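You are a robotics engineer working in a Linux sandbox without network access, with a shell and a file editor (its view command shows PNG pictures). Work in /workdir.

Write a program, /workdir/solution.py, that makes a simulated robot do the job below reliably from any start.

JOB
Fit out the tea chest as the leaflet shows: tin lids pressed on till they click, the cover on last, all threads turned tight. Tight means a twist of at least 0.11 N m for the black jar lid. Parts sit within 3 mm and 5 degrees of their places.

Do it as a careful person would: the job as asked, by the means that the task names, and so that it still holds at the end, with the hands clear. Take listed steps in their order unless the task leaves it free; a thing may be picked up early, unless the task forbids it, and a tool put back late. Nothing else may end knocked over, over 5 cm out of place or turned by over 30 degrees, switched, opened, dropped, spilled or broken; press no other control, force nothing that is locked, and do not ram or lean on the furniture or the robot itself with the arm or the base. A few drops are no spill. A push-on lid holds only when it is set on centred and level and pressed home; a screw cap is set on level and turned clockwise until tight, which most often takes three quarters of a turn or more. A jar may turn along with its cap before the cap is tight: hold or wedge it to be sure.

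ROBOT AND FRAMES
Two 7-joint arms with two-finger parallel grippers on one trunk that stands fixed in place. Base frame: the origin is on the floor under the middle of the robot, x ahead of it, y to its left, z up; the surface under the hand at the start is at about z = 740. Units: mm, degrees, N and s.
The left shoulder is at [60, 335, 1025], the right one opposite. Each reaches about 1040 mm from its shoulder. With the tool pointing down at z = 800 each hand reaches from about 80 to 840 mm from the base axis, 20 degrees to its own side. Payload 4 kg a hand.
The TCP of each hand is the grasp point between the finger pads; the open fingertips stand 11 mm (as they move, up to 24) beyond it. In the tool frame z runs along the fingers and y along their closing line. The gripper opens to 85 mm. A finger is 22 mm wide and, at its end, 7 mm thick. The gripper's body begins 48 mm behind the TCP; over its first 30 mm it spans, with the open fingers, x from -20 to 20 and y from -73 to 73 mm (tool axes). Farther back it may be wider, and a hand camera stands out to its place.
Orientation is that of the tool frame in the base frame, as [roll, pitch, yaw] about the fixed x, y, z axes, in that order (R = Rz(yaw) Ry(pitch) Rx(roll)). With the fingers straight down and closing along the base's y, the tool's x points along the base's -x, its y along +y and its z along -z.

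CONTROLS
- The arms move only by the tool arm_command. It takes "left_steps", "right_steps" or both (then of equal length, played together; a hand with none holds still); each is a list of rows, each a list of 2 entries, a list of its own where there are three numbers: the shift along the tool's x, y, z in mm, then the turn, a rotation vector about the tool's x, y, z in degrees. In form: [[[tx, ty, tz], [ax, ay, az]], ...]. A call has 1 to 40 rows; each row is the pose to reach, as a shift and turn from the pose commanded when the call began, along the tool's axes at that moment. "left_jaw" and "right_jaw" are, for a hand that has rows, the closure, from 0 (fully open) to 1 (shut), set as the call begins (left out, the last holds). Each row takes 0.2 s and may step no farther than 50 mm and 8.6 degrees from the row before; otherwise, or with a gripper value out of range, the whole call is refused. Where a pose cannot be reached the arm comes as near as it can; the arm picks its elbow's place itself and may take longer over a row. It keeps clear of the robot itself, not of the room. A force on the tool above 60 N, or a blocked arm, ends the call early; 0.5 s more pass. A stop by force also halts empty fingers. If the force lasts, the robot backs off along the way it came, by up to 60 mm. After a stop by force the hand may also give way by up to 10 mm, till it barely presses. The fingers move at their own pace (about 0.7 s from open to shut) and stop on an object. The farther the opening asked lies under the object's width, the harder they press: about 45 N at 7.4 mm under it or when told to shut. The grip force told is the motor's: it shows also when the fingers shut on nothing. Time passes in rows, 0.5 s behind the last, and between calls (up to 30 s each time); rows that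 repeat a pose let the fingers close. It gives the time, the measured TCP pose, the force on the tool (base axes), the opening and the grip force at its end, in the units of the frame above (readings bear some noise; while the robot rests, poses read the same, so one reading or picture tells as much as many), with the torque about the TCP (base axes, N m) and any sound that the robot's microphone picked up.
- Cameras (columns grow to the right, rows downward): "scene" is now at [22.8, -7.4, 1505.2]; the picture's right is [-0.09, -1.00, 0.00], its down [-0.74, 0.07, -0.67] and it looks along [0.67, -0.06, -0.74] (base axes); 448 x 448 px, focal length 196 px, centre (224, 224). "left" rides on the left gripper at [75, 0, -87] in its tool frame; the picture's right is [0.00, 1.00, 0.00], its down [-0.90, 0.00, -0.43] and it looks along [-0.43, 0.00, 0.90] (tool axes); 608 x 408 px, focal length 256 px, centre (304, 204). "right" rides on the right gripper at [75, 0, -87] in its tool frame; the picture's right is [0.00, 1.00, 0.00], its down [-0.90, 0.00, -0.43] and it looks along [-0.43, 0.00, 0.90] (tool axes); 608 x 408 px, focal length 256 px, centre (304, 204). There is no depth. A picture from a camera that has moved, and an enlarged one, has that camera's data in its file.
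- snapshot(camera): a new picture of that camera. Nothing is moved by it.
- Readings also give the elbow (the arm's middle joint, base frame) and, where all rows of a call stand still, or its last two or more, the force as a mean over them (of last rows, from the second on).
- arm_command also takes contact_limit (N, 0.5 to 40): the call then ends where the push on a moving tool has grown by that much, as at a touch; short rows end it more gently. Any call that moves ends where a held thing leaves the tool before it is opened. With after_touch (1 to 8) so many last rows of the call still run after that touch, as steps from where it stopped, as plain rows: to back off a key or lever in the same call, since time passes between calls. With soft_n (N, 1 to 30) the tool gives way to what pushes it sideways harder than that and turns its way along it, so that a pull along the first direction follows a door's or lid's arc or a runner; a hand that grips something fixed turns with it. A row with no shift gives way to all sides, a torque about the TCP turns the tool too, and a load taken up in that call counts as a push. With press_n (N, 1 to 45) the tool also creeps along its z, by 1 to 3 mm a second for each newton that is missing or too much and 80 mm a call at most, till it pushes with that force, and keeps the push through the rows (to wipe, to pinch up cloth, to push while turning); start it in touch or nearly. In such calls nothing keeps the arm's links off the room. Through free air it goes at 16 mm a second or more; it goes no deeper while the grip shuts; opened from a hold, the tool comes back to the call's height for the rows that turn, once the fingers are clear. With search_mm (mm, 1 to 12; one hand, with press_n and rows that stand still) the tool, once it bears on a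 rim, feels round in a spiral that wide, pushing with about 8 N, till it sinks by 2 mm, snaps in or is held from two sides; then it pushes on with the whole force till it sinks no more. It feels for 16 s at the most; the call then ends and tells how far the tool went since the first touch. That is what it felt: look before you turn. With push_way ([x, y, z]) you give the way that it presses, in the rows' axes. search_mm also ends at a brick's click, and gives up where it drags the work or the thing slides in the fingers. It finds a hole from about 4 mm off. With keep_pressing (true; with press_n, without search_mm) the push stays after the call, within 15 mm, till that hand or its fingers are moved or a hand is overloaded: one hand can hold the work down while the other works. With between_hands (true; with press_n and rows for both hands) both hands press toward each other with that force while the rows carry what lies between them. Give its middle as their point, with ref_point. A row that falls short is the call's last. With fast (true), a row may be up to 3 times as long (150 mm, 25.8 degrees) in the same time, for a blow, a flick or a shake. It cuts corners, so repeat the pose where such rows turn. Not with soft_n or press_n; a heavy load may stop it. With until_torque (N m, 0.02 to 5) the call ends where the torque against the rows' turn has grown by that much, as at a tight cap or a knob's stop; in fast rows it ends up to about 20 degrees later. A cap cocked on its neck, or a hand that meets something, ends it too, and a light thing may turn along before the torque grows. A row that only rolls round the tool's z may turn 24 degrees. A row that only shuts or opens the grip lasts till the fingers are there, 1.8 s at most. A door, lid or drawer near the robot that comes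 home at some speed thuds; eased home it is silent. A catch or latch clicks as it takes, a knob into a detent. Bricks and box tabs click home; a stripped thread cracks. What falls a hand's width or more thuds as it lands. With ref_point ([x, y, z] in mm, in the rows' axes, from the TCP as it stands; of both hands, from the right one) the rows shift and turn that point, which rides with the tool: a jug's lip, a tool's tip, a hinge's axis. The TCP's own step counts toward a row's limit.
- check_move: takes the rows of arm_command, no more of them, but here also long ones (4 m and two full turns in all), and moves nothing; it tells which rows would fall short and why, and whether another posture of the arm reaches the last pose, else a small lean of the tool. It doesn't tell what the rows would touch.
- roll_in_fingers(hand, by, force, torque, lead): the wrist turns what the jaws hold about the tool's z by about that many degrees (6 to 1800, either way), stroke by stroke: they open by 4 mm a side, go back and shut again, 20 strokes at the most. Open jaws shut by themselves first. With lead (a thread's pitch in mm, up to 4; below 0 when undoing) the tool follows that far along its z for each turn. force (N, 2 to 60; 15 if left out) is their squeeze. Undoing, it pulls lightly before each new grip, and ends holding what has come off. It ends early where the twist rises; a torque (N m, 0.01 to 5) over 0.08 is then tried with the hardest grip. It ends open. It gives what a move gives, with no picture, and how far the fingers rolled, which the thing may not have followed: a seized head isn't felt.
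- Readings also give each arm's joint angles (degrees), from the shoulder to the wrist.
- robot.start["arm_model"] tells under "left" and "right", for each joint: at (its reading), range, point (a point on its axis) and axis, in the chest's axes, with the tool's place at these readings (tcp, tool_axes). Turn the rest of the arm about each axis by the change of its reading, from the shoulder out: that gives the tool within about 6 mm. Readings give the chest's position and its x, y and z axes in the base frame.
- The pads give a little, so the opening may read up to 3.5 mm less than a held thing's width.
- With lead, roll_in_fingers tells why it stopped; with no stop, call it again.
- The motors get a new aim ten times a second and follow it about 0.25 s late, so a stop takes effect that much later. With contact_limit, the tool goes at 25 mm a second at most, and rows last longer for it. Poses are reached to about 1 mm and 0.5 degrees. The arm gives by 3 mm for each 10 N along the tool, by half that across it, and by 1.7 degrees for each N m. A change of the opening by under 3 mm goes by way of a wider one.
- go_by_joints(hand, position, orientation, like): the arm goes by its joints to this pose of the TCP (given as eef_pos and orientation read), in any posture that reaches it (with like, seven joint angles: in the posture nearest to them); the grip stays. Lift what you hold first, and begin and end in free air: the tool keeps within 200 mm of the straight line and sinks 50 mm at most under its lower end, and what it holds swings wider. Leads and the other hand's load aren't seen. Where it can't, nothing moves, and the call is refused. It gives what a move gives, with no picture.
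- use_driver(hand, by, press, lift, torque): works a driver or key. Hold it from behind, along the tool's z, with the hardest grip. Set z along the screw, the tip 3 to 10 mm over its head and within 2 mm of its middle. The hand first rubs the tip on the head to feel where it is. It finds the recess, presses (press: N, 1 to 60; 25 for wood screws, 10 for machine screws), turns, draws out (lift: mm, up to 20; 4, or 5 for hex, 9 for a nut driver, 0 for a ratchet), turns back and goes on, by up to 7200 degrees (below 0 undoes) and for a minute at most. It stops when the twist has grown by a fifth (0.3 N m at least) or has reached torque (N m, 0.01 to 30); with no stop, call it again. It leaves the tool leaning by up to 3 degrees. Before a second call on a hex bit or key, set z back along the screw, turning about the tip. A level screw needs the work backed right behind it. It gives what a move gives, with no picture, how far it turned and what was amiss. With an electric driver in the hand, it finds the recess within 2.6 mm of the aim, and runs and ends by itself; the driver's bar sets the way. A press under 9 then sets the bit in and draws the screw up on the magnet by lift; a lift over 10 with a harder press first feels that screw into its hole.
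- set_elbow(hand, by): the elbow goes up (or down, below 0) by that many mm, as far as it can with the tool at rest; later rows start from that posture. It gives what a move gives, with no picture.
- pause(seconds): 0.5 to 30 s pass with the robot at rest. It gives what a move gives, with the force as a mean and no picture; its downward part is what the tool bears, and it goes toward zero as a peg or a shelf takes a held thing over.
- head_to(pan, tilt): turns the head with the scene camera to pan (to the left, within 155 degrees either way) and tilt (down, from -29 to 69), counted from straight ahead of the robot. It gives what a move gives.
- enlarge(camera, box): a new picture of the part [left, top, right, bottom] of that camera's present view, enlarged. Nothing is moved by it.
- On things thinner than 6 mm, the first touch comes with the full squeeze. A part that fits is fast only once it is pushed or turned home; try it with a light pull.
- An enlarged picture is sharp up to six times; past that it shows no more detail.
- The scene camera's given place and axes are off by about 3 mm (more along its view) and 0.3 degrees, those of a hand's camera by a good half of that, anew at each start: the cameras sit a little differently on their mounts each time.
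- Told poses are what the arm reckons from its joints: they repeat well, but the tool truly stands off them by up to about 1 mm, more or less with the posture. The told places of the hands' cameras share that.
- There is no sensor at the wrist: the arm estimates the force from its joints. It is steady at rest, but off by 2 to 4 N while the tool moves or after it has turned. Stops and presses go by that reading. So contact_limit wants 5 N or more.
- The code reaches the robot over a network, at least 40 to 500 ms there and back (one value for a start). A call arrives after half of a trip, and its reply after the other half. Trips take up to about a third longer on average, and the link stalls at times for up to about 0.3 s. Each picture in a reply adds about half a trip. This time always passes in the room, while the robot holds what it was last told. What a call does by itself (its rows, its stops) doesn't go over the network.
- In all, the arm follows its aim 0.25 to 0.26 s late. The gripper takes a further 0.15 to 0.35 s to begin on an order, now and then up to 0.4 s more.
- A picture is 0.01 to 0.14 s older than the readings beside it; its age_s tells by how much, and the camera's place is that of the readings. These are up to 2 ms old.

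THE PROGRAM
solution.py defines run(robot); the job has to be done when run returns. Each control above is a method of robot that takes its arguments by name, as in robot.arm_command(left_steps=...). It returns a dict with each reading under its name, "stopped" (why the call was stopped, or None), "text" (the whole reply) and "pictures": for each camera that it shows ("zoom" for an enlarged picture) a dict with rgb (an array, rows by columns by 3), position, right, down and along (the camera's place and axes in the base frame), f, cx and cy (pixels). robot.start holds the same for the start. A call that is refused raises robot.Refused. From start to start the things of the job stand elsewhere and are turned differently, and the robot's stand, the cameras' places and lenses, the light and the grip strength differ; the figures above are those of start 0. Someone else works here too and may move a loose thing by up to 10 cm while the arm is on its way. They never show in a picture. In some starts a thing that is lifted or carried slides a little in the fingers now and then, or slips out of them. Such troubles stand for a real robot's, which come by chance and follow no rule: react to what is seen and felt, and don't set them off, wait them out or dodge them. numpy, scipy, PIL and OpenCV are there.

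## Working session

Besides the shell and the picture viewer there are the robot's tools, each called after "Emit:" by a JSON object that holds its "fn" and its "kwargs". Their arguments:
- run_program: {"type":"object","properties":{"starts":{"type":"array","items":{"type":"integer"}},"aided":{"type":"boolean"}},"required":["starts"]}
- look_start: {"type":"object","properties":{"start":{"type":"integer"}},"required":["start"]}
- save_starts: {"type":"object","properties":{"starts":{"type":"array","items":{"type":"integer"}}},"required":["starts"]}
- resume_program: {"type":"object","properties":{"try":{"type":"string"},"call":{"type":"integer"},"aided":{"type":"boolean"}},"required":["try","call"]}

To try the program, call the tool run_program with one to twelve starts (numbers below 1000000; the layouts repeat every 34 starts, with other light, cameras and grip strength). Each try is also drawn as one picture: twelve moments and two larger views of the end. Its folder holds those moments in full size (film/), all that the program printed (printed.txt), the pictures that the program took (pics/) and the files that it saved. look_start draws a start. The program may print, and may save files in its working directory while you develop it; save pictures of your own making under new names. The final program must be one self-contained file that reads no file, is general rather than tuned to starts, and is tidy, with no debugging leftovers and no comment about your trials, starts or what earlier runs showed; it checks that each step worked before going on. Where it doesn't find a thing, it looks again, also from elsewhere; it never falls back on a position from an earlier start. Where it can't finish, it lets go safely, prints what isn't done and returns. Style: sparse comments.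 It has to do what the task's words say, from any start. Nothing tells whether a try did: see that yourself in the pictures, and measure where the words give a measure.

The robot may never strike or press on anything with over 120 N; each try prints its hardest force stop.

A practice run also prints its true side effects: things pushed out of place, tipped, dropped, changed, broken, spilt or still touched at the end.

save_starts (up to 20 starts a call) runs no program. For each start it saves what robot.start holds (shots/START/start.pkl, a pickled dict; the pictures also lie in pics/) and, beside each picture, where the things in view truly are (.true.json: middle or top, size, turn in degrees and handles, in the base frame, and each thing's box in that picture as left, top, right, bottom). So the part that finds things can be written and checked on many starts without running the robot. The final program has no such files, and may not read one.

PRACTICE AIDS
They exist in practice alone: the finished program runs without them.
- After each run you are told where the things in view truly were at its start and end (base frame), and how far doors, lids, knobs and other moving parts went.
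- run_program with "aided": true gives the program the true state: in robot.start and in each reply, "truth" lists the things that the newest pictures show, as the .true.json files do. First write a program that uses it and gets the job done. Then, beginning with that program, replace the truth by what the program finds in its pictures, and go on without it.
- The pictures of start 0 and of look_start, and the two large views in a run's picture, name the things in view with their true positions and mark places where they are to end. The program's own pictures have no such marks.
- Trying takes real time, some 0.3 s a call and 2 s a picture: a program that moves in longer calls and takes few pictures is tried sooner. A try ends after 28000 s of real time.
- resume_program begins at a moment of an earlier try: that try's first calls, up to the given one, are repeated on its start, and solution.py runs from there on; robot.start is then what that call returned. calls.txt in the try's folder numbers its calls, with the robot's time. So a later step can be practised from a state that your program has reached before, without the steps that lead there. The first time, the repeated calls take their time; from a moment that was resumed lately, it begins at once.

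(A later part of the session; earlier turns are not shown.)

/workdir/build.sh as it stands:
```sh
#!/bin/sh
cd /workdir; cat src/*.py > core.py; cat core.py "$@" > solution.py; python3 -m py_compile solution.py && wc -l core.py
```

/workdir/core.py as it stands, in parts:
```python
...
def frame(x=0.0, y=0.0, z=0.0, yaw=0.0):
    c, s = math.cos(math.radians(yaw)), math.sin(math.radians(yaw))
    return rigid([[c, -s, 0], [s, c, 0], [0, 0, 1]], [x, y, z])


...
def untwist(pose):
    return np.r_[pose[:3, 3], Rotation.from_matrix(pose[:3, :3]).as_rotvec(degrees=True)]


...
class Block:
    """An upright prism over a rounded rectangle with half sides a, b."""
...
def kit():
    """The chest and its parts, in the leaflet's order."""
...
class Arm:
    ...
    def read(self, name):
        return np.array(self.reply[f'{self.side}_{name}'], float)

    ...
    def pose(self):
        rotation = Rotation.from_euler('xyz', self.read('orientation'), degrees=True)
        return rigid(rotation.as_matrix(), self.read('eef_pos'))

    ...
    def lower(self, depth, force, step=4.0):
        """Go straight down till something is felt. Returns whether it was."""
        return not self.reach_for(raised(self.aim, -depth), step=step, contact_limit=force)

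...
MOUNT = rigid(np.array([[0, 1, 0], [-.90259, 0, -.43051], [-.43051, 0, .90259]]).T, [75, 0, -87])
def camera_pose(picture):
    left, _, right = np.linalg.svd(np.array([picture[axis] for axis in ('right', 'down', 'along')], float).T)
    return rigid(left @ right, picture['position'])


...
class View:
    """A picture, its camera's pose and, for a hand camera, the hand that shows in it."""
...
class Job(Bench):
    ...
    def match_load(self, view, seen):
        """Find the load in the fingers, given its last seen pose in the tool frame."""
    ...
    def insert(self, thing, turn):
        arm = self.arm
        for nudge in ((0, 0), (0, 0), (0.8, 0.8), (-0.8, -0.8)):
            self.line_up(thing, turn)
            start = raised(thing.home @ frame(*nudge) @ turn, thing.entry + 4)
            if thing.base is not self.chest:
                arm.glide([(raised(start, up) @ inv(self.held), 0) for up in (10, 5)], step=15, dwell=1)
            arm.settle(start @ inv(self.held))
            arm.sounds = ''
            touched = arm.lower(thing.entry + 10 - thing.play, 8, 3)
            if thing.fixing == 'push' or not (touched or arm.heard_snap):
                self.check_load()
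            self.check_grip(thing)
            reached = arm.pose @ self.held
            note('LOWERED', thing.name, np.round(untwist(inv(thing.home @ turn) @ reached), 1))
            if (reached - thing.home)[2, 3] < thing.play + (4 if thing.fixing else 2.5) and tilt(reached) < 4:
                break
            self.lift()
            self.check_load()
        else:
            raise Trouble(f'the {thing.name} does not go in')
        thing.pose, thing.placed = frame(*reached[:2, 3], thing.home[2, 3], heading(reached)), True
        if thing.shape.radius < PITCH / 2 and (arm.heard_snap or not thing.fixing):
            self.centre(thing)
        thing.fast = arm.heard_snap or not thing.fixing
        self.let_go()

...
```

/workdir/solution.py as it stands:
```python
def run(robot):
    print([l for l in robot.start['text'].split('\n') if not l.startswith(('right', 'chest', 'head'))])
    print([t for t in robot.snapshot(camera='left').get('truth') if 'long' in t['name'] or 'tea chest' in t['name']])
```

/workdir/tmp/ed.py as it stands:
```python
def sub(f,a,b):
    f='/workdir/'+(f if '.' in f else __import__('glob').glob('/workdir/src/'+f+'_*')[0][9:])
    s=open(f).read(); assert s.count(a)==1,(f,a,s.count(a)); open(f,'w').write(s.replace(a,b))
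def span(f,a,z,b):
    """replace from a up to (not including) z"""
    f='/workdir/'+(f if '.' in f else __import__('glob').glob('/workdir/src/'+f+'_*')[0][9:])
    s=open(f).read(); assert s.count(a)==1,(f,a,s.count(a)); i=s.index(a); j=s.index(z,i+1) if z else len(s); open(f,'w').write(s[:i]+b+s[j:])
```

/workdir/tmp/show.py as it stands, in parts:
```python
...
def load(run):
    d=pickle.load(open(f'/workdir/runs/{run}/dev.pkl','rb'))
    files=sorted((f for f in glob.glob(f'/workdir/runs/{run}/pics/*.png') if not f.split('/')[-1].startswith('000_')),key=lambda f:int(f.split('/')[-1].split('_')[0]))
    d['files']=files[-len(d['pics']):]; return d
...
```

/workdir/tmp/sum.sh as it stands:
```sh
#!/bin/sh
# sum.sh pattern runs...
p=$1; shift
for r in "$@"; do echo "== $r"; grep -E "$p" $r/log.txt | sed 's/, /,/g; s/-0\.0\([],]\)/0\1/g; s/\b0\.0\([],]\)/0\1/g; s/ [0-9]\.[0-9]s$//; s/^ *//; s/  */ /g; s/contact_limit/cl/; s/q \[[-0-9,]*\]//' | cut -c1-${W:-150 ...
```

```bash
cd /workdir && cat src/c_arm.py; sed -n 140,243p src/d_vision.py
```

```text
# ---------------------------------------------------------------- the arms

DOWN = np.diag([-1.0, 1, -1, 1])
UPPER_ARM, FOREARM, HAND = 420.0, 313.0, 309.5
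REACH = 722.0
FULL_OPENING = 85.0
STEEP = 58      # a hand that leans farther is moved by its joints
BACK = 110      # how far a hand keeps back before and after it meets the other


def fingertip(opening):
    """How far the fingertips stand beyond the TCP."""
    return float(np.interp(opening, [0, 20, 40, 50, 60, 72, 85], [24.3, 24.1, 22.5, 20.9, 18.7, 15.5, 11]))


def gripper(opening):
    """The hand as blocks in the tool frame."""
    tip, half = fingertip(opening), opening / 2
    blocks = [Block(20, max(half + 31, 62), -80, -48), drum(44, -330, -80), Block(22, 48, -130, -90, x=78)]
    for side in (-1, 1):
        blocks += [Block(11, 3.6, tip - 38, tip, y=side * (half + 3.6)),
                   Block(9, 5, tip - 40, tip - 8, y=side * (half + 7)),
                   Block(15, 7.5, tip - 52, tip - 37, y=side * (half + 7.5)),
                   Block(20, 19, tip - 75, tip - 47, y=side * max(half + 14, 24))]
    return blocks


@lru_cache
def hand_skin(opening):
    return np.concatenate([block.skin() for block in gripper(opening)])


@lru_cache
def fingertips(opening):
    return hand_skin(opening)[hand_skin(opening)[:, 2] > 0]


def tool_pose(yaw, pitch=0.0):
    """The fingers pointing down, leaning about their closing line."""
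    return frame(yaw=yaw) @ twist([0, 0, 0, 0, pitch, 0]) @ DOWN


def lean(tool):
    return 180 - tilt(tool)


def wrist(pose):
    return pose[:3, 3] - HAND * pose[:3, 2]


def sweep(start, goal, turn, shares):
    """Poses between two: seen from above, the wrist goes straight while the hand turns about the upright."""
    yaw = heading(start @ DOWN)
    leans = [untwist(frame(yaw=-y) @ pose @ DOWN) for y, pose in ((yaw, start), (yaw + turn, goal))]
    poses = []
    for s in shares:
        pose = frame(yaw=yaw + s * turn) @ twist(leans[0] + s * (leans[1] - leans[0])) @ DOWN
        pose[:3, 3] = wrist(start) + s * (wrist(goal) - wrist(start)) + HAND * pose[:3, 2]
        pose[2, 3] = start[2, 3] + s * (goal - start)[2, 3]
        poses.append(pose)
    return poses


class Arm:
    def __init__(self, robot, side):
        self.robot, self.side = robot, side
        self.sign = 1 if side == 'left' else -1
        self.shoulder = np.array([60.0, 333.0 * self.sign, 1025.0])
        self.reply = robot.start
        self.aim = self.pose
        self.sounds = ''
        self.leeway = 480.0     # how far to its side the elbow and the resting hand may go

    def read(self, name):
        return np.array(self.reply[f'{self.side}_{name}'], float)

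    @property
    def pose(self):
        rotation = Rotation.from_euler('xyz', self.read('orientation'), degrees=True)
        return rigid(rotation.as_matrix(), self.read('eef_pos'))

    @property
    def opening(self):
        return float(self.read('width'))

    @property
    def heard_snap(self):
        return self.sounds.rfind('snap') > self.sounds.rfind('pop')

    @property
    def roll(self):
        return -self.sign * self.read('joint angles')[6]

    @property
    def rest(self):
        """A pose out of the other arm's way and of the head's view."""
        yaw = 180 + 25 * self.sign + np.clip(self.roll, -130, 130)
        return frame(480, min(530, self.leeway) * self.sign, 1080) @ tool_pose(yaw)

    @property
    def ready(self):
        """A pose in free air, from which the hand can swing round."""
        return frame(0, -300 * self.sign, -90) @ self.rest

    def posture(self, pose):
        """With the elbow up: the wrist's distance from the shoulder, its bend and its roll."""
        line = wrist(pose) - self.shoulder
        stretch = norm(line)
        line /= stretch
        span = min(stretch, UPPER_ARM + FOREARM)
        cos = min(1.0, max(-1.0, (FOREARM ** 2 + span ** 2 - UPPER_ARM ** 2) / (2 * FOREARM * span)))
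        forearm = cos * line - math.sqrt(1 - cos ** 2) * unit([0, 0, 1] - line[2] * line)
        x, y, z = forearm @ pose[:3, :3]
        return stretch, math.degrees(math.acos(min(1.0, z))), math.degrees(math.atan2(y, x))

    def swing(self, pose):
        """How far the upper arm leans out. Where it stands straight up, the shoulder may turn over."""
        line = wrist(pose) - self.shoulder
        cos = (UPPER_ARM ** 2 + line @ line - FOREARM ** 2) / (2 * UPPER_ARM * norm(line))
        return math.degrees(math.acos(unit(line)[2]) - math.acos(min(1.0, cos)))

    def strain(self, pose, slack=0):
        """A cost for coming near the arm's limits; infinite beyond them."""
        stretch, bend, roll = self.posture(pose)
        across = -self.sign * wrist(pose)[1]
        if max(290 - stretch, stretch - REACH, 14 - bend, bend - 112, abs(roll) - 166, across - 240) > slack:
            return math.inf
        return (max(0, stretch - 690) / 4 + max(0, abs(roll) - 135) / 6 + max(0, 30 - bend, bend - 100) / 3
                + max(0, 15 - self.swing(pose)) + max(0, across - 150) / 10)

    def winding(self, pose, roll=None):
        """The hand's yaw, counted so that the last joint can turn from any one value to any other."""
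        if roll is None:
            roll = self.posture(pose)[2]
        about = bearing(wrist(pose) - self.shoulder) + 180 + roll
        return about + wrap(heading(pose @ DOWN) - about)

    def turn_to(self, goal):
        return self.winding(goal) - self.winding(self.aim, self.roll)

    def effort(self, goal):
        return abs(self.turn_to(goal)) / 60 + min(4, apart(self.aim, goal) / 100)

    def offer(self, pose):
        """A cost for meeting the other hand in a pose, coming from the arm's own side."""
        if lean(pose) > 100 or self.sign * pose[1, 2] > 0.05:
            return math.inf
        return max(self.strain(pose), self.strain(pose @ frame(z=-BACK))) + lean(pose) / 10 + 10 * abs(pose[0, 2])

    def rows_clear(self, poses):
        """How many poses come before the elbow swings out sideways; the joints turn no more than they must."""
        model, joints = self.robot.start['arm_model'][self.side], self.read('joint angles')
        limit = max(self.leeway, self.sign * self.read('elbow')[1] + 20)
        for row, pose in enumerate([*poses, poses[-1]]):
            link, points, axes = frame(z=self.shoulder[2]), [], []
            for point, axis, turn in zip(np.array(model['point']), np.array(model['axis']), joints - model['at']):
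                points.append(apply(link, point))
                axes.append(link[:3, :3] @ axis)
                link = link @ twist([*point, *axis * turn]) @ frame(*-point)
            if self.sign * points[3][1] > limit:
                return row - 1
            tool = link @ rigid(np.transpose(model['tool_axes']), model['tcp'])
            rates = np.hstack(np.array([np.radians(np.cross(axes, tool[:3, 3] - points)), axes]) @ tool[:3, :3])
            joints += untwist(inv(tool) @ pose) @ np.linalg.pinv(rates, 0.002)
        return len(poses)

    def raise_elbow(self):
        self.reply = self.robot.set_elbow(hand=self.side, by=150)
        self.aim = self.pose
        if self.reply['stopped']:
            raise Halted(self)

    def play(self, poses, opening=None, **options):
        """Command a run of poses. Returns whether it ran to its end."""
        if opening is not None:
            options[f'{self.side}_jaw'] = float(np.clip(1 - opening / FULL_OPENING, 0, 1))
        while poses:
            batch = poses[:40]
            if self.rows_clear(batch) < len(batch):
                self.raise_elbow()
                batch = batch[:max(3, self.rows_clear(batch))]
            poses = poses[len(batch):]
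            steps = [untwist(inv(self.aim) @ pose).reshape(2, 3).tolist() for pose in batch]
            self.reply = self.robot.arm_command(**{f'{self.side}_steps': steps}, **options)
            self.sounds += str(self.reply.get('heard', ''))
            cut_short = self.reply['stopped'] or 'out of reach' in self.reply['text']
            # The commanded pose is known only by reckoning, so it is drawn toward the measured one.
            doubt = 1 if cut_short else min(1, norm(steps[-1][0]) / 90)
            self.aim = batch[-1] @ twist(doubt * untwist(inv(batch[-1]) @ self.pose))
            if cut_short:
                return False
        return True

    def glide(self, legs, step=42.0, dwell=0, **options):
        """Go through the (pose, rough turn) legs, easing in and out of each."""
        poses, start = [], self.aim
        for goal, turn in legs:
            turn += wrap(heading(goal @ DOWN) - heading(start @ DOWN) - turn)
            probe = sweep(start, goal, turn, np.linspace(0, 1, 9))
            moves = np.array([untwist(inv(a) @ b) for a, b in zip(probe, probe[1:])])
            rows = 8 * max(norm(moves[:, :3], axis=1).max() / step, norm(moves[:, 3:], axis=1).max() / 8.2)
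            pace = np.r_[.3, .7, np.ones(max(0, math.ceil(rows - 2))), .7, .3] if rows > .4 else np.ones(1)
            poses += sweep(start, goal, turn, np.cumsum(pace) / pace.sum())
            start = goal
        return self.play(poses + poses[-1:] * dwell, **options)

    def reach_for(self, goal, **options):
        return self.glide([(goal, 0)], **options)

    def move(self, goal, **options):
        if not self.reach_for(goal, **options):
            raise Halted(self)

    def settle(self, goal):
        """A short move that also makes up for how far the arm is off its last aim."""
        self.aim = frame(*(self.pose - self.aim)[:2, 3]) @ self.aim
        self.move(goal, dwell=1)

    def lower(self, depth, force, step=4.0):
        """Go straight down till something is felt. Returns whether it was."""
        return not self.reach_for(raised(self.aim, -depth), step=step, contact_limit=force)

    def holds(self, width):
        return -4.5 < self.opening - width < 3 and self.read('finger_force') > 5

    def jaws(self, opening):
        self.play([self.aim], opening)

    def roll_load(self, angle):
        """Turn a cap along its thread. Returns how far it went and whether it came up tight."""
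        self.reply = self.robot.roll_in_fingers(hand=self.side, by=angle, torque=0.16, lead=math.copysign(3, angle))
        self.aim = self.pose
        return abs(self.reply['fingers rolled']), 'torque asked' in str(self.reply['stopped'])

    def swing_to(self, goal):
        """Go by the joints, so as to end with the elbow up."""
        stretch, bend, roll = self.posture(goal)
        if abs(roll - self.roll) > 120:
            self.play([self.aim @ frame(yaw=turn) for turn in np.linspace(0, 0.7 * (self.roll - roll), 32)])
        way, swing = bearing(wrist(goal) - self.shoulder), self.swing(goal)
        elbow = math.degrees(math.acos((stretch ** 2 - UPPER_ARM ** 2 - FOREARM ** 2) / (2 * UPPER_ARM * FOREARM)))
        hand = goal[:3, 2] @ Rotation.from_euler('yz', [swing + elbow, way], degrees=True).as_matrix()
        like = [-self.sign * way, swing, 0, elbow, self.sign * bearing(hand), bend, -self.sign * roll]
        angles = Rotation.from_matrix(goal[:3, :3]).as_euler('xyz', degrees=True)
        self.reply = self.robot.go_by_joints(hand=self.side, position=goal[:3, 3].tolist(),
                                             orientation=angles.tolist(), like=like)
        self.aim = self.pose
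        if self.reply['stopped']:
            raise Halted(self)

    def unwind(self):
        """Bring the elbow back up, if it has wandered off."""
        joints = self.read('joint angles')
        if min(joints[1], joints[5]) < 5 or abs(joints[2]) > 50:
            self.swing_to(frame(y=-150 * self.sign) @ self.aim)
            self.move(self.rest)


    def in_sight(at):
        models = {view: model(apply(inv(at), view.eye)) for view in views}
        models = {view: parts[:, view.sees(apply(at, parts[0]), bodies)] for view, parts in models.items()}
        return {view: parts for view, parts in models.items() if parts.shape[1] >= 12}

    def edges(at, models, reach):
        return [Edges(view, apply(at, points), ways @ at[:3, :3].T, contrasts, reach)
                for view, (points, ways, contrasts) in models.items()]

    models = in_sight(pose)
    if not models:
        return Match(pose)
    slopes = np.concatenate([lines.slopes(pivot) for lines in edges(pose, models, 1)])
    spans = abs(slopes).max(0) * search
    trials = grid(*(np.linspace(-r, r, 1 + 2 * math.ceil(span)) for r, span in zip(search, spans)))
    wide = edges(pose, models, (abs(slopes) @ search).max() + 1)
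    votes = np.mean([lines.support(pivot, trials) for lines in wide], 0)
    motion = trials[np.argmax(votes - 0.01 * norm(trials / np.maximum(search, 1), axis=1))]

    models = in_sight(place(motion))
    if not models:
        return Match(pose)
    stiffness = np.diag(1 / np.maximum(doubt, 1e-3) ** 2)
    grain = max(1.0, wide[0].step / 0.3)
    for spread in grain * np.array([1.0, 0.6, 0.4, 0.3]):
        near = edges(place(motion), models, 2.5 * spread)
        offsets, strength = np.concatenate([lines.nearest(2 * spread) for lines in near], 1)
        slopes, change = np.concatenate([lines.slopes(pivot) for lines in near]), np.zeros(6)
        for _ in range(4):
            misfit = offsets - slopes @ change
            weights = 6 * strength / (strength + 0.12) / (1 + (misfit / (0.6 * spread)) ** 2) ** 2
            change = np.linalg.solve(slopes.T * weights @ slopes + stiffness,
                                     slopes.T * weights @ offsets - stiffness @ motion)
        motion = motion + change
    hits = (abs(offsets - slopes @ change) < 0.5 * grain) & (strength > 0.05)
    return Match(place(motion), hits.mean(), len(hits))


def match_level(view, members, pose, reach, turn, bodies):
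    """Find a group of things within reach and turn of a pose, at its height and tilt."""
    found = align([view], lambda eye: group_model(members, eye), pose, frame(*pose[:3, 3], heading(pose)),
                  np.array([reach, reach, 0, 0, 0, turn]), np.array([reach, reach, 3, 0, 0, turn]), bodies)
    # A lens that is a little off makes things seem shifted along the camera's axis.
    axis = view.pose[:3, 2]
    found.pose = frame(*axis * (pose - found.pose)[2, 3] / axis[2]) @ found.pose
    return found


def finger_edges(opening):
    rows = []
    for side in (-1, 1):
        inner, outer = side * opening / 2, side * (opening / 2 + 6.8)
        rows += [([-10.6, inner, z], [0, 0, side]) for z in np.linspace(-22, 5, 14)]
        rows += [([x, inner, 11], [side, 0, 0]) for x in np.linspace(-7, 7, 10)]
        rows += [([11, outer, z], [0, 0, side]) for z in np.linspace(0, 7, 6)]
        rows += [([11, inner + side * y, 8], [0, 1, 0]) for y in np.linspace(1.9, 5.4, 6)]
    return np.array([(point, way, ANY) for point, way in rows], float).transpose(1, 0, 2)


class HandCamera:
    """Gives views that are true to the arm's readings; the open fingers show how the camera sits."""

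    def __init__(self, arm):
        self.arm, self.lens = arm, arm.robot.start['pictures'][arm.side]
        self.offset = arm.pose[:3, 3] - (camera_pose(self.lens) @ inv(MOUNT))[:3, 3]
        self.mount, self.trusted = MOUNT, False
        self.finger_views = [View(self.lens, MOUNT)]

    def calibrate(self):
        """Fit the fingers in one more picture, so that no one background can mislead."""
        edges, views = finger_edges(85.2), self.finger_views
        views.append(View(take(self.arm.robot, self.arm.side, box_round(views[0], edges[0] * [1, 1.2, 1], 3)), MOUNT))
        found = align(views, lambda eye: edges, np.eye(4), MOUNT,
                      np.array([5, 5, 9, 0, 0, 0]), np.array([3, 3, 5, 0, 0, 0]))
        if found.share > 0.7:
            self.mount = inv(found.pose) @ MOUNT
        self.trusted = found.share > 0.85 or len(views) > 4

    def look(self, points=None):
        """A view, enlarged on the points if any are given."""
        arm = self.arm
        if not self.trusted and arm.opening > FULL_OPENING - 0.5:
            self.calibrate()
        box = None if points is None else box_round(View(self.lens, arm.pose @ self.mount), points, 3.5)
        picture = take(arm.robot, arm.side, box)
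        tool = frame(*self.offset) @ camera_pose(picture) @ inv(MOUNT)
        return View(picture, tool @ self.mount, tool, arm.opening)


def box_round(view, points, zoom):
    """The part of a picture that holds the points, enlarged by zoom at the most."""
    size = np.array(view.rgb.shape[1::-1])
    pixels = view.project(points).clip(0, size)
    half = size / 2 * np.clip((np.ptp(pixels, axis=0) / size).max(), 1 / zoom, 1)
    middle = ((pixels.min(0) + pixels.max(0)) / 2).clip(half, size - half)
    return None if half[0] > 0.42 * size[0] else [int(v) for v in np.r_[middle - half, middle + half]]


def take(robot, camera, box=None):
    if box is None:
        return robot.snapshot(camera=camera)['pictures'][camera]
    return robot.enlarge(camera=camera, box=box)['pictures']['zoom']
```

```bash
cd /workdir && cat src/g_bench.py; sed -n '/^class Thing/,$p' src/b_parts.py; cat runs/044_start147/pics/041_left.json
```

```text
# ---------------------------------------------------------------- keeping track of the table

class Bench:
    """Knows where the things are, and moves the hands about to see them."""

    def __init__(self, robot):
        self.robot = robot
        self.arms = [Arm(robot, side) for side in ('left', 'right')]
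        self.cameras = {arm: HandCamera(arm) for arm in self.arms}
        self.chest, self.parts = kit()
        self.area = None            # the spots where things can stand
        self.fixtures = []          # the leaflet, the dividers' rack, and fences that keep the hands off the room
        self.head_error = frame()
        self.arm = None             # the arm at work; the other rests
        self.load = None            # the thing in its fingers
        self.width = 0              # of what the fingers hold
        self.held = None            # that thing's pose in the tool frame
        self.seen = None            # the same, as the camera last made it out
        self.origin = None          # where it can be put back
        self.chest_moved = False

    def bodies(self, *left_out):
        things = [t for t in (self.chest, *self.parts) if t.pose is not None and t not in (self.load, *left_out)]
        return [t.body for t in things] + self.fixtures

    def travel(self, arm, goal, opening=None):
        if self.arm not in (None, arm):
            self.park()
        self.arm = arm
        if lean(arm.aim) > STEEP:
            arm.swing_to(arm.ready)
        start, skin = over(arm.aim), hand_skin(FULL_OPENING)
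        if self.load:
            start, skin = arm.aim, np.r_[skin, apply(self.held, self.load.shape.skin)]
        turn, routes = arm.turn_to(goal), []
        for out, back in ((0, 0), (100, 0), (0, 100), (100, 100), (200, 0), (0, 200), (200, 200)):
            legs = [(start, 0), (frame(-out) @ start, 0), (frame(-back) @ goal, turn), (goal, 0)]
            poses = sweep(legs[1][0], *legs[2], np.linspace(0, 1, 25)[1:-1])
            gap = distance(self.fixtures, np.array([apply(pose, skin) for pose in poses])).min()
            stretch, bend, roll = np.array([arm.posture(pose) for pose in poses]).T
            awkward = max(0, 280 - stretch.min(), stretch.max() - REACH - 4, 10 - bend.min(), bend.max() - 114,
                          abs(roll).max() - 178, 12 - min(map(arm.swing, poses)))
            routes.append((max(0, 20 - gap) * 3 + awkward + (out + back) / 100, legs))
        if not arm.glide(min(routes, key=lambda route: route[0])[1], opening=opening, dwell=1):
            raise Halted(arm)

    def park(self):
        if self.arm:
            self.travel(self.arm, self.arm.rest, FULL_OPENING)
            self.arm.unwind()
        self.arm = None

    def close_views(self):
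        for arm, (x, y) in product(self.arms, ((690, 380), (630, 90))):
            self.travel(arm, frame(x, y * arm.sign, 1000) @ tool_pose(180), FULL_OPENING)
            yield self.look()

    def survey(self, closely=False, afresh=False):
        """Find all loose things with the head and, if asked, with the hands; at first where they last stood."""
        self.park()
        view = panorama(self.robot)
        view.eye += self.head_error[:3, 3]
        surveys = [Survey(view)]
        if self.area is None:
            self.map_table(surveys[0])
        if closely:
            surveys += [Survey(close, self.bodies()) for close in self.close_views()]

        def find(shape, least, area):
            pose, rating = max((survey.find(shape, area) for survey in surveys), key=lambda found: found[1])
            if rating > least:
                note('FOUND', pose[:2, 3].round(), round(heading(pose)), round(rating, 2))
                return pose

        def explain(*things):
            for survey in surveys:
                survey.explain(np.concatenate([apply(t.pose, t.shape.skin) for t in things]))

        loose = sorted((t for t in self.parts if not t.placed), key=lambda t: t.shape in (CAP, STRAINER))
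        if self.chest.pose is None or self.chest_moved:
            pose = find(CHEST, 0.36, self.area)
            if pose is None:
                raise Lost(self.chest)
            if self.chest.pose is None:
                self.chest.pose, self.chest.reading = pose, LabelReading(CHEST.label)
            self.shift(self.chest, pose @ frame(yaw=180 * (pose[:3, 0] @ self.chest.pose[:3, 0] < 0)))
            self.chest_moved = False
        explain(self.chest, *(t for t in self.parts if t.placed))
        searches = [(t, 0.5, norm(SPOTS[..., :2] - t.pose[:2, 3], axis=2) < 12)
                    for t in loose if t.pose is not None and t.dropped is None and not afresh]
        searches += [(t, least, self.area) for least, t in product((0.7, 0.36), loose)]
        for thing in loose:
            thing.pose = None
        for thing, least, area in searches:
            if thing.pose is None:
                thing.pose = find(thing.shape, least, area)
                if thing.pose is not None:
                    explain(thing)
        for thing in loose:
            if thing.shape.label and thing.pose is not None:
                thing.reading = LabelReading(thing.shape.label)
                thing.reading.hint = thing.reading.poll(view, thing.pose, self.bodies(thing))
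        return surveys

    def map_table(self, survey):
        area = survey.table_top()
        foot, rating = survey.find(LEAFLET, area)
        if rating < 0.4:
            raise Trouble('the table with the leaflet is not in sight')
        self.area = area & (distance([(foot, [Block(300, 210, 0, 9, x=300)])], SPOTS) > 18)
        self.fixtures = [(foot @ twist([0, 0, 0, 0, 30, 0]), [Block(30, 216, 0, 305, x=22)])]
        for arm in self.arms:
            edge = max(arm.sign * SPOTS[area][:, 1])
            arm.leeway = edge - 30
            self.fixtures.append((frame(y=arm.sign * (edge + 105)), [Block(2000, 500, 0, 2000, y=arm.sign * 500)]))

    def look(self, shape=None, pose=None, margin=10):
        if shape is None:
            return self.cameras[self.arm].look()
        return self.cameras[self.arm].look((apply(pose, shape.skin)[:, None] + circle(margin, 0, 4)).reshape(-1, 3))

    def shift(self, thing, pose):
        """Take a new pose for a thing; what is fitted to it goes along."""
        change = pose @ inv(thing.pose)
        for other in [thing] + [t for t in self.parts if t.placed and thing in (self.chest, t.base)]:
            other.pose = change @ other.pose

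    def match(self, thing, reach, turn, view=None):
        """Find a thing within reach and turn of its pose; the chest is sought with all it holds."""
        view = view or self.look(thing.shape, thing.pose, reach + 3)
        group = [thing] + [t for t in self.parts if t.placed and thing is self.chest]
        members = [(inv(thing.pose) @ t.pose, t.looks) for t in group]
        load = [(view.tool @ self.held, self.load.shape.blocks)] if self.load else []
        turn *= bool(thing.shape.period or 1 < tilt(thing.pose) < 179)
        return match_level(view, members, thing.pose, reach, turn, self.bodies(*group) + load)

    def refine(self, thing, reach, turn, view=None):
        found = self.match(thing, reach, turn, view)
        found.share += 0.08 * (apart(found.pose, thing.pose) < reach / 4)   # it is just where it should be
        if found:
            self.shift(thing, found.pose)
        return bool(found)

    def sight(self, thing, reach, turn, view=None):
        if not self.refine(thing, reach, turn, view):
            raise Lost(thing)

    def viewpoint(self, thing, eyes=None):
        """The arm and the pose for a look at a thing: at its label if that is sought, and away from earlier eyes."""
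        skin, bodies = hand_skin(FULL_OPENING), self.bodies()
        far = 0 if eyes is None else 30
        place = frame(*thing.pose[:2, 3], CRUISE + thing.shape.radius / 3 + far)
        worths = {yaw: thing.reading.worth(tool_pose(yaw - heading(thing.pose))[:3, 0]) if thing.reading else 0
                  for yaw in range(0, 360, 15)}
        options = []
        for arm, yaw, pitch in product(self.arms, worths, LEANS):
            pose = aside(place @ tool_pose(yaw, pitch), 35 + thing.shape.radius / 2)
            novelty = min([200] + [apart(pose @ MOUNT, eye) for eye in eyes or ()])
            cost = arm.strain(pose) + abs(pitch) / 2 + arm.effort(pose) - novelty / 3
            options.append((cost - 40 * worths[yaw] / (max(worths.values()) + 1e-6), arm, pose))
        for cost, arm, pose in sorted(options, key=lambda option: option[0]):
            if cost < math.inf and distance(bodies, apply(pose, skin)).min() > 15:
                return arm, pose
        raise Trouble(f'the {thing.name} is out of reach')

    def read_label(self, thing):
        """Look round a thing for its label, and turn its frame to agree. Returns whether it was found."""
        for reach in (26, 8, 8, 8):
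            self.travel(*self.viewpoint(thing), FULL_OPENING)
            view = self.look(thing.shape, thing.pose, reach + 3)
            self.sight(thing, reach, min(20, 25 * reach / thing.shape.radius), view)
            thing.reading.votes += thing.reading.poll(view, thing.pose, self.bodies(thing))
            note('LABEL', thing.name, round(wrap(heading(thing.pose) + thing.reading.way)), thing.reading.likely.sum())
            if thing.reading.sure:
                thing.pose, thing.reading = thing.pose @ frame(yaw=thing.reading.way), None
                return True
        thing.reading = LabelReading(thing.shape.label)
        return False

    def traces(self, thing, surveys):
        """The spots where a thing's paint shows that nothing else accounts for, the likeliest first."""
        paint = thing.shape.paint
        alike = [t.body for t in self.parts if t.shape.paint == paint and t.pose is not None and t is not thing]
        apart_from_alike = (distance(alike, SPOTS + [0, 0, 20]) / 45).clip(0, 1) ** 2
        score = self.area * np.max([s.share(s.maps[paint], 15, 36) + s.share(s.plain[paint], 40, 36) * apart_from_alike
                                    for s in surveys], 0)
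        if thing.dropped is not None:
            score /= 1 + norm(SPOTS - thing.dropped, axis=2) / 500
        while score.max() > 0.2:
            spot = SPOTS.reshape(-1, 3)[score.argmax()]
            score[norm(SPOTS - spot, axis=2) < 45 + thing.shape.radius] = 0
            yield spot

    def examine(self, thing, spot):
        """Look for a thing round a spot from three sides, however it may lie. Returns whether it is there."""
        shape, bodies, surveys, views = thing.shape, self.bodies(thing), [], []
        middles, thing.reading = [frame(*spot[:2], TABLE + 35)], None
        while middles and len(views) < 3:
            thing.pose = frame(*middles[0][:3, 3] - shape.middle)
            self.travel(*self.viewpoint(thing, [view.pose for view in views]), FULL_OPENING)
            surveys.append(Survey(self.look(), bodies))
            middles = tumbled(surveys, shape, middles[0][:3, 3], bodies)
            views += [self.look(shape, middle @ frame(*-shape.middle), 25) for middle in middles[:1]]
        found = match_fallen(views, shape, middles, bodies)
        note('EXAMINED', thing.name, spot[:2].round(), len(middles), round(found.share, 2), found.count, found.pose is not None and (apply(found.pose, [0, 0, shape.height / 2]).round(1), round(tilt(found.pose))))
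        thing.pose = rested(shape, found.pose) if found else None
        if found and shape.label:
            thing.reading = LabelReading(shape.label)
        return bool(found)

    def free_spots(self, thing):
        """A few poses on the bare table, those with room round them and in easy reach first."""
        radius = thing.shape.radius
        spots = SPOTS[ndimage.binary_erosion(self.area, iterations=int(radius / 6) + 1)][::5]
        cramped = (max(90, radius + 20) - distance(self.bodies(thing), spots + [0, 0, 5])).clip(0)
        cost = norm(spots[:, :2] - [500, thing.pose[1, 3].clip(-120, 120)], axis=1) + 20 * cramped
        for _ in range(3):
            spot = spots[cost.argmin()]
            cost[norm(spots - spot, axis=1) < 100] = math.inf
            yield frame(*spot)


class Thing:
    name: str
    shape: Shape
    base: 'Thing' = None        # what it is put into or onto
    seat: np.ndarray = None     # its final pose in the frame of its base
    entry: float = 0            # how far over its seat it first can touch
    fixing: str = None
    play: float = 0             # how far over its seat it rests till it is fixed
    pose: np.ndarray = None
    reading: object = None      # of its label, till the pose has been turned to agree with it
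    placed: bool = False
    fast: bool = False
    dropped: np.ndarray = None  # where it last left the fingers, if that was by mishap
    failed_grips: list = field(default_factory=list)

    @property
    def body(self):
        return self.pose, self.shape.blocks

    @property
    def looks(self):
        """Down in the chest, a thing that has sharp edges is known by them alone."""
        sunk = self.placed and self.shape.loops and self.shape is not COVER
        return replace(self.shape, hull=()) if sunk else self.shape

    @property
    def home(self):
        return self.base.pose @ self.seat

    @property
    def ideal(self):
        """Its home if its base, too, stood just right."""
        return self.base.ideal @ self.seat if self.base else self.pose

    @property
    def stands(self):
        return tilt(self.pose) < 1 and self.pose[2, 3] < TABLE + self.shape.foot + 1


def kit():
    """The chest and its parts, in the leaflet's order."""
    def cell(column, row):
        return frame(column * PITCH, row * PITCH / 2, FLOOR)

    chest = Thing('tea chest', CHEST)
    depth = RIM - FLOOR
    jar = Thing('honey jar', JAR, chest, cell(0, -1), depth)
    cup = Thing('drip cup', CUP, chest, cell(1, -1), depth)
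    cells = {'yellow': cell(-1, -1), 'blue': cell(1, 1), 'red': cell(0, 1), 'green': cell(-1, 1)}
    tins = {colour: Thing(f'{colour} tin', tin_shape(colour), chest, seat, depth) for colour, seat in cells.items()}
    return chest, [
        Thing('long divider', LONG_DIVIDER, chest, frame(z=FLOOR), depth),
        Thing('left short divider', SHORT_DIVIDER, chest, frame(-PITCH / 2, 0, FLOOR, 90), depth, 'push', 18),
        Thing('right short divider', SHORT_DIVIDER, chest, frame(PITCH / 2, 0, FLOOR, 90), depth, 'push', 18),
        jar,
        cup,
        Thing('black jar lid', CAP, jar, frame(z=50.7), 10.3, 'screw', 3),
        Thing('strainer', STRAINER, cup, frame(z=18), 32),
        *tins.values(),
        *(Thing(f'{colour} lid', lid_shape(colour), tin, frame(z=50), 11, 'snap', 1.5)
          for colour, tin in tins.items()),
        Thing('cover', COVER, chest, frame(z=40), 8),
    ]


{"position": [580.3, -17.1, 881.0], "right": [-0.3121, 0.95, -0.0036], "down": [0.8545, 0.2824, 0.436], "along": [0.4153, 0.133, -0.8999], "f": 256.1, "cx": 304.0, "cy": 204.0, "age_s": 0.038}
```

```bash
cd /workdir && cat > tmp/ml.py <<'E'
import sys, json, pickle; sys.path.insert(0,'/workdir')
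from core import *
import core
from PIL import Image
np.set_printoptions(suppress=True, precision=2)
d=pickle.load(open('/workdir/runs/045_start147/dev.pkl','rb'))
f=[x for x in d['fits']]
g=f[6]
mount=inv(g['tool'])@g['cam']; seen0=inv(g['tool'])@g['out']
lb=lambda B:[(p,[Block(**b) for b in bs]) for p,bs in B]
bodies=lb(g['bodies'])
class J(Job):
    def __init__(s): s.chest,s.parts=kit(); s.load=s.parts[0]
    def bodies(s,*a): return bodies
j=J()
def view(n):
    p=json.load(open(f'/workdir/runs/044_start147/pics/{n}_left.json')); p['rgb']=np.array(Image.open(f'/workdir/runs/044_start147/pics/{n}_left.png').convert('RGB'))
    tool=camera_pose(p)@inv(MOUNT)
    return View(p,tool@mount,tool,8.0)
_al=core.align
def al(*a,**k):
    m=_al(*a,**k); v=a[0][0]
    print('     ', untwist(frame(z=-16)@inv(v.tool)@m.pose@inv(seen0)@frame(z=16)), round(m.share,2), m.count); return m
core.align=al
seen=seen0
for n in sys.argv[1:]:
    print(n); m=j.match_load(view(n),seen)
    s=untwist(frame(z=-16)@m.pose@inv(seen)@frame(z=16))
    if (abs(s)>[0.8,1,1.2,2,1.5,2]).any() or n==sys.argv[1]: seen=m.pose; print('  SLID',s)
E
python3 tmp/ml.py 028 031 033 041 043 045; grep -h -B2 LOWERED runs/04[12]_*/log.txt runs/03[89]_*/log.txt 2>/dev/null | python3 -c "
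import sys,collections
c=collections.Counter()
for b in sys.stdin.read().split('--\n'):
    L=b.strip().split('\n'); n=L[-1].split('[')[0].replace('LOWERED','').strip().split()[-1]
    c[n,'TOUCH' in b]+=1
print(sorted(c.items()))"
```

```text
028
      [ 0.   -0.14 -0.08 -0.01  0.23  0.04] 0.98 208
  SLID [ 0.   -0.14 -0.08 -0.01  0.23  0.04]
031
      [-0.   -0.12 -0.05 -0.01  0.32  0.01] 0.92 223
033
      [-0.02 -0.13 -0.17 -0.01  0.59 -0.  ] 0.91 223
041
      [-0.23  0.05 -0.86  0.    2.64 -0.2 ] 0.79 223
      [-0.23  0.05 -0.86  0.    2.64 -0.2 ] 0.79 223
      [-0.31  0.06 -1.27  0.03  3.57 -0.23] 0.77 235
      [ 3.97 -0.16 -3.46 -0.02 -1.24 -0.02] 0.91 197
  SLID [ 3.97 -0.02 -3.38 -0.01 -1.47 -0.06]
043
      [ 4.31 -0.13 -3.31 -0.02 -0.17 -0.04] 0.81 217
      [-0.2  -0.08 -0.61 -0.02  1.65 -0.06] 0.88 217
045
      [ 4.05 -0.13 -3.02 -0.02 -0.34 -0.01] 0.82 217
      [-0.18 -0.09 -0.6  -0.02  1.75 -0.04] 0.87 217
[(('cover', True), 17), (('cup', False), 3), (('cup', True), 14), (('divider', False), 9), (('divider', True), 42), (('jar', True), 17), (('lid', False), 35), (('lid', True), 50), (('strainer', True), 17), (('tin', False), 13), (('tin', True), 56)]
```

```bash
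cd /workdir/tmp && python3 - <<'E'
from ed import *
sub('h',"touched = arm.lower(thing.entry + 10 - thing.play, 8, 3)","touched = arm.lower(thing.entry + (10 - thing.play if thing.fixing else 13), 8, 3)")
E
cd .. && ./build.sh dev.py && diff -r src tmp/src_v4; cat tmp/s.sh
```

```text
1964 core.py
diff -r src/h_job.py tmp/src_v4/h_job.py
237c237
<             touched = arm.lower(thing.entry + (10 - thing.play if thing.fixing else 13), 8, 3)
---
>             touched = arm.lower(thing.entry + 10 - thing.play, 8, 3)
#!/bin/sh
cd /workdir; W=110 tmp/sum.sh 'INJECT|TROUBLE|STANDUP|EXAMINED|REFUSED|Traceback' "$@" | sed -E 's/TROUBLE the/T/; s/array//; s/(INJECT [a-z ]*) [0-9].*/\1/; s/EXAMINED [a-z ]*\[[^]]*\] ./E/; s/STANDUP [a-z ]* (inf|[0-9])/U \1/; s/\.[0-9]?([], ])/\1/g; s/[()]//g' | awk '/^INJECT/{skip=1; printf "\n%s", $0; next} skip&&/did not get through/{skip=0; next} /^==/{printf "\n%s", $0; next} {printf " | %s", $0}' | cut -c1-${C:-700}; echo
```

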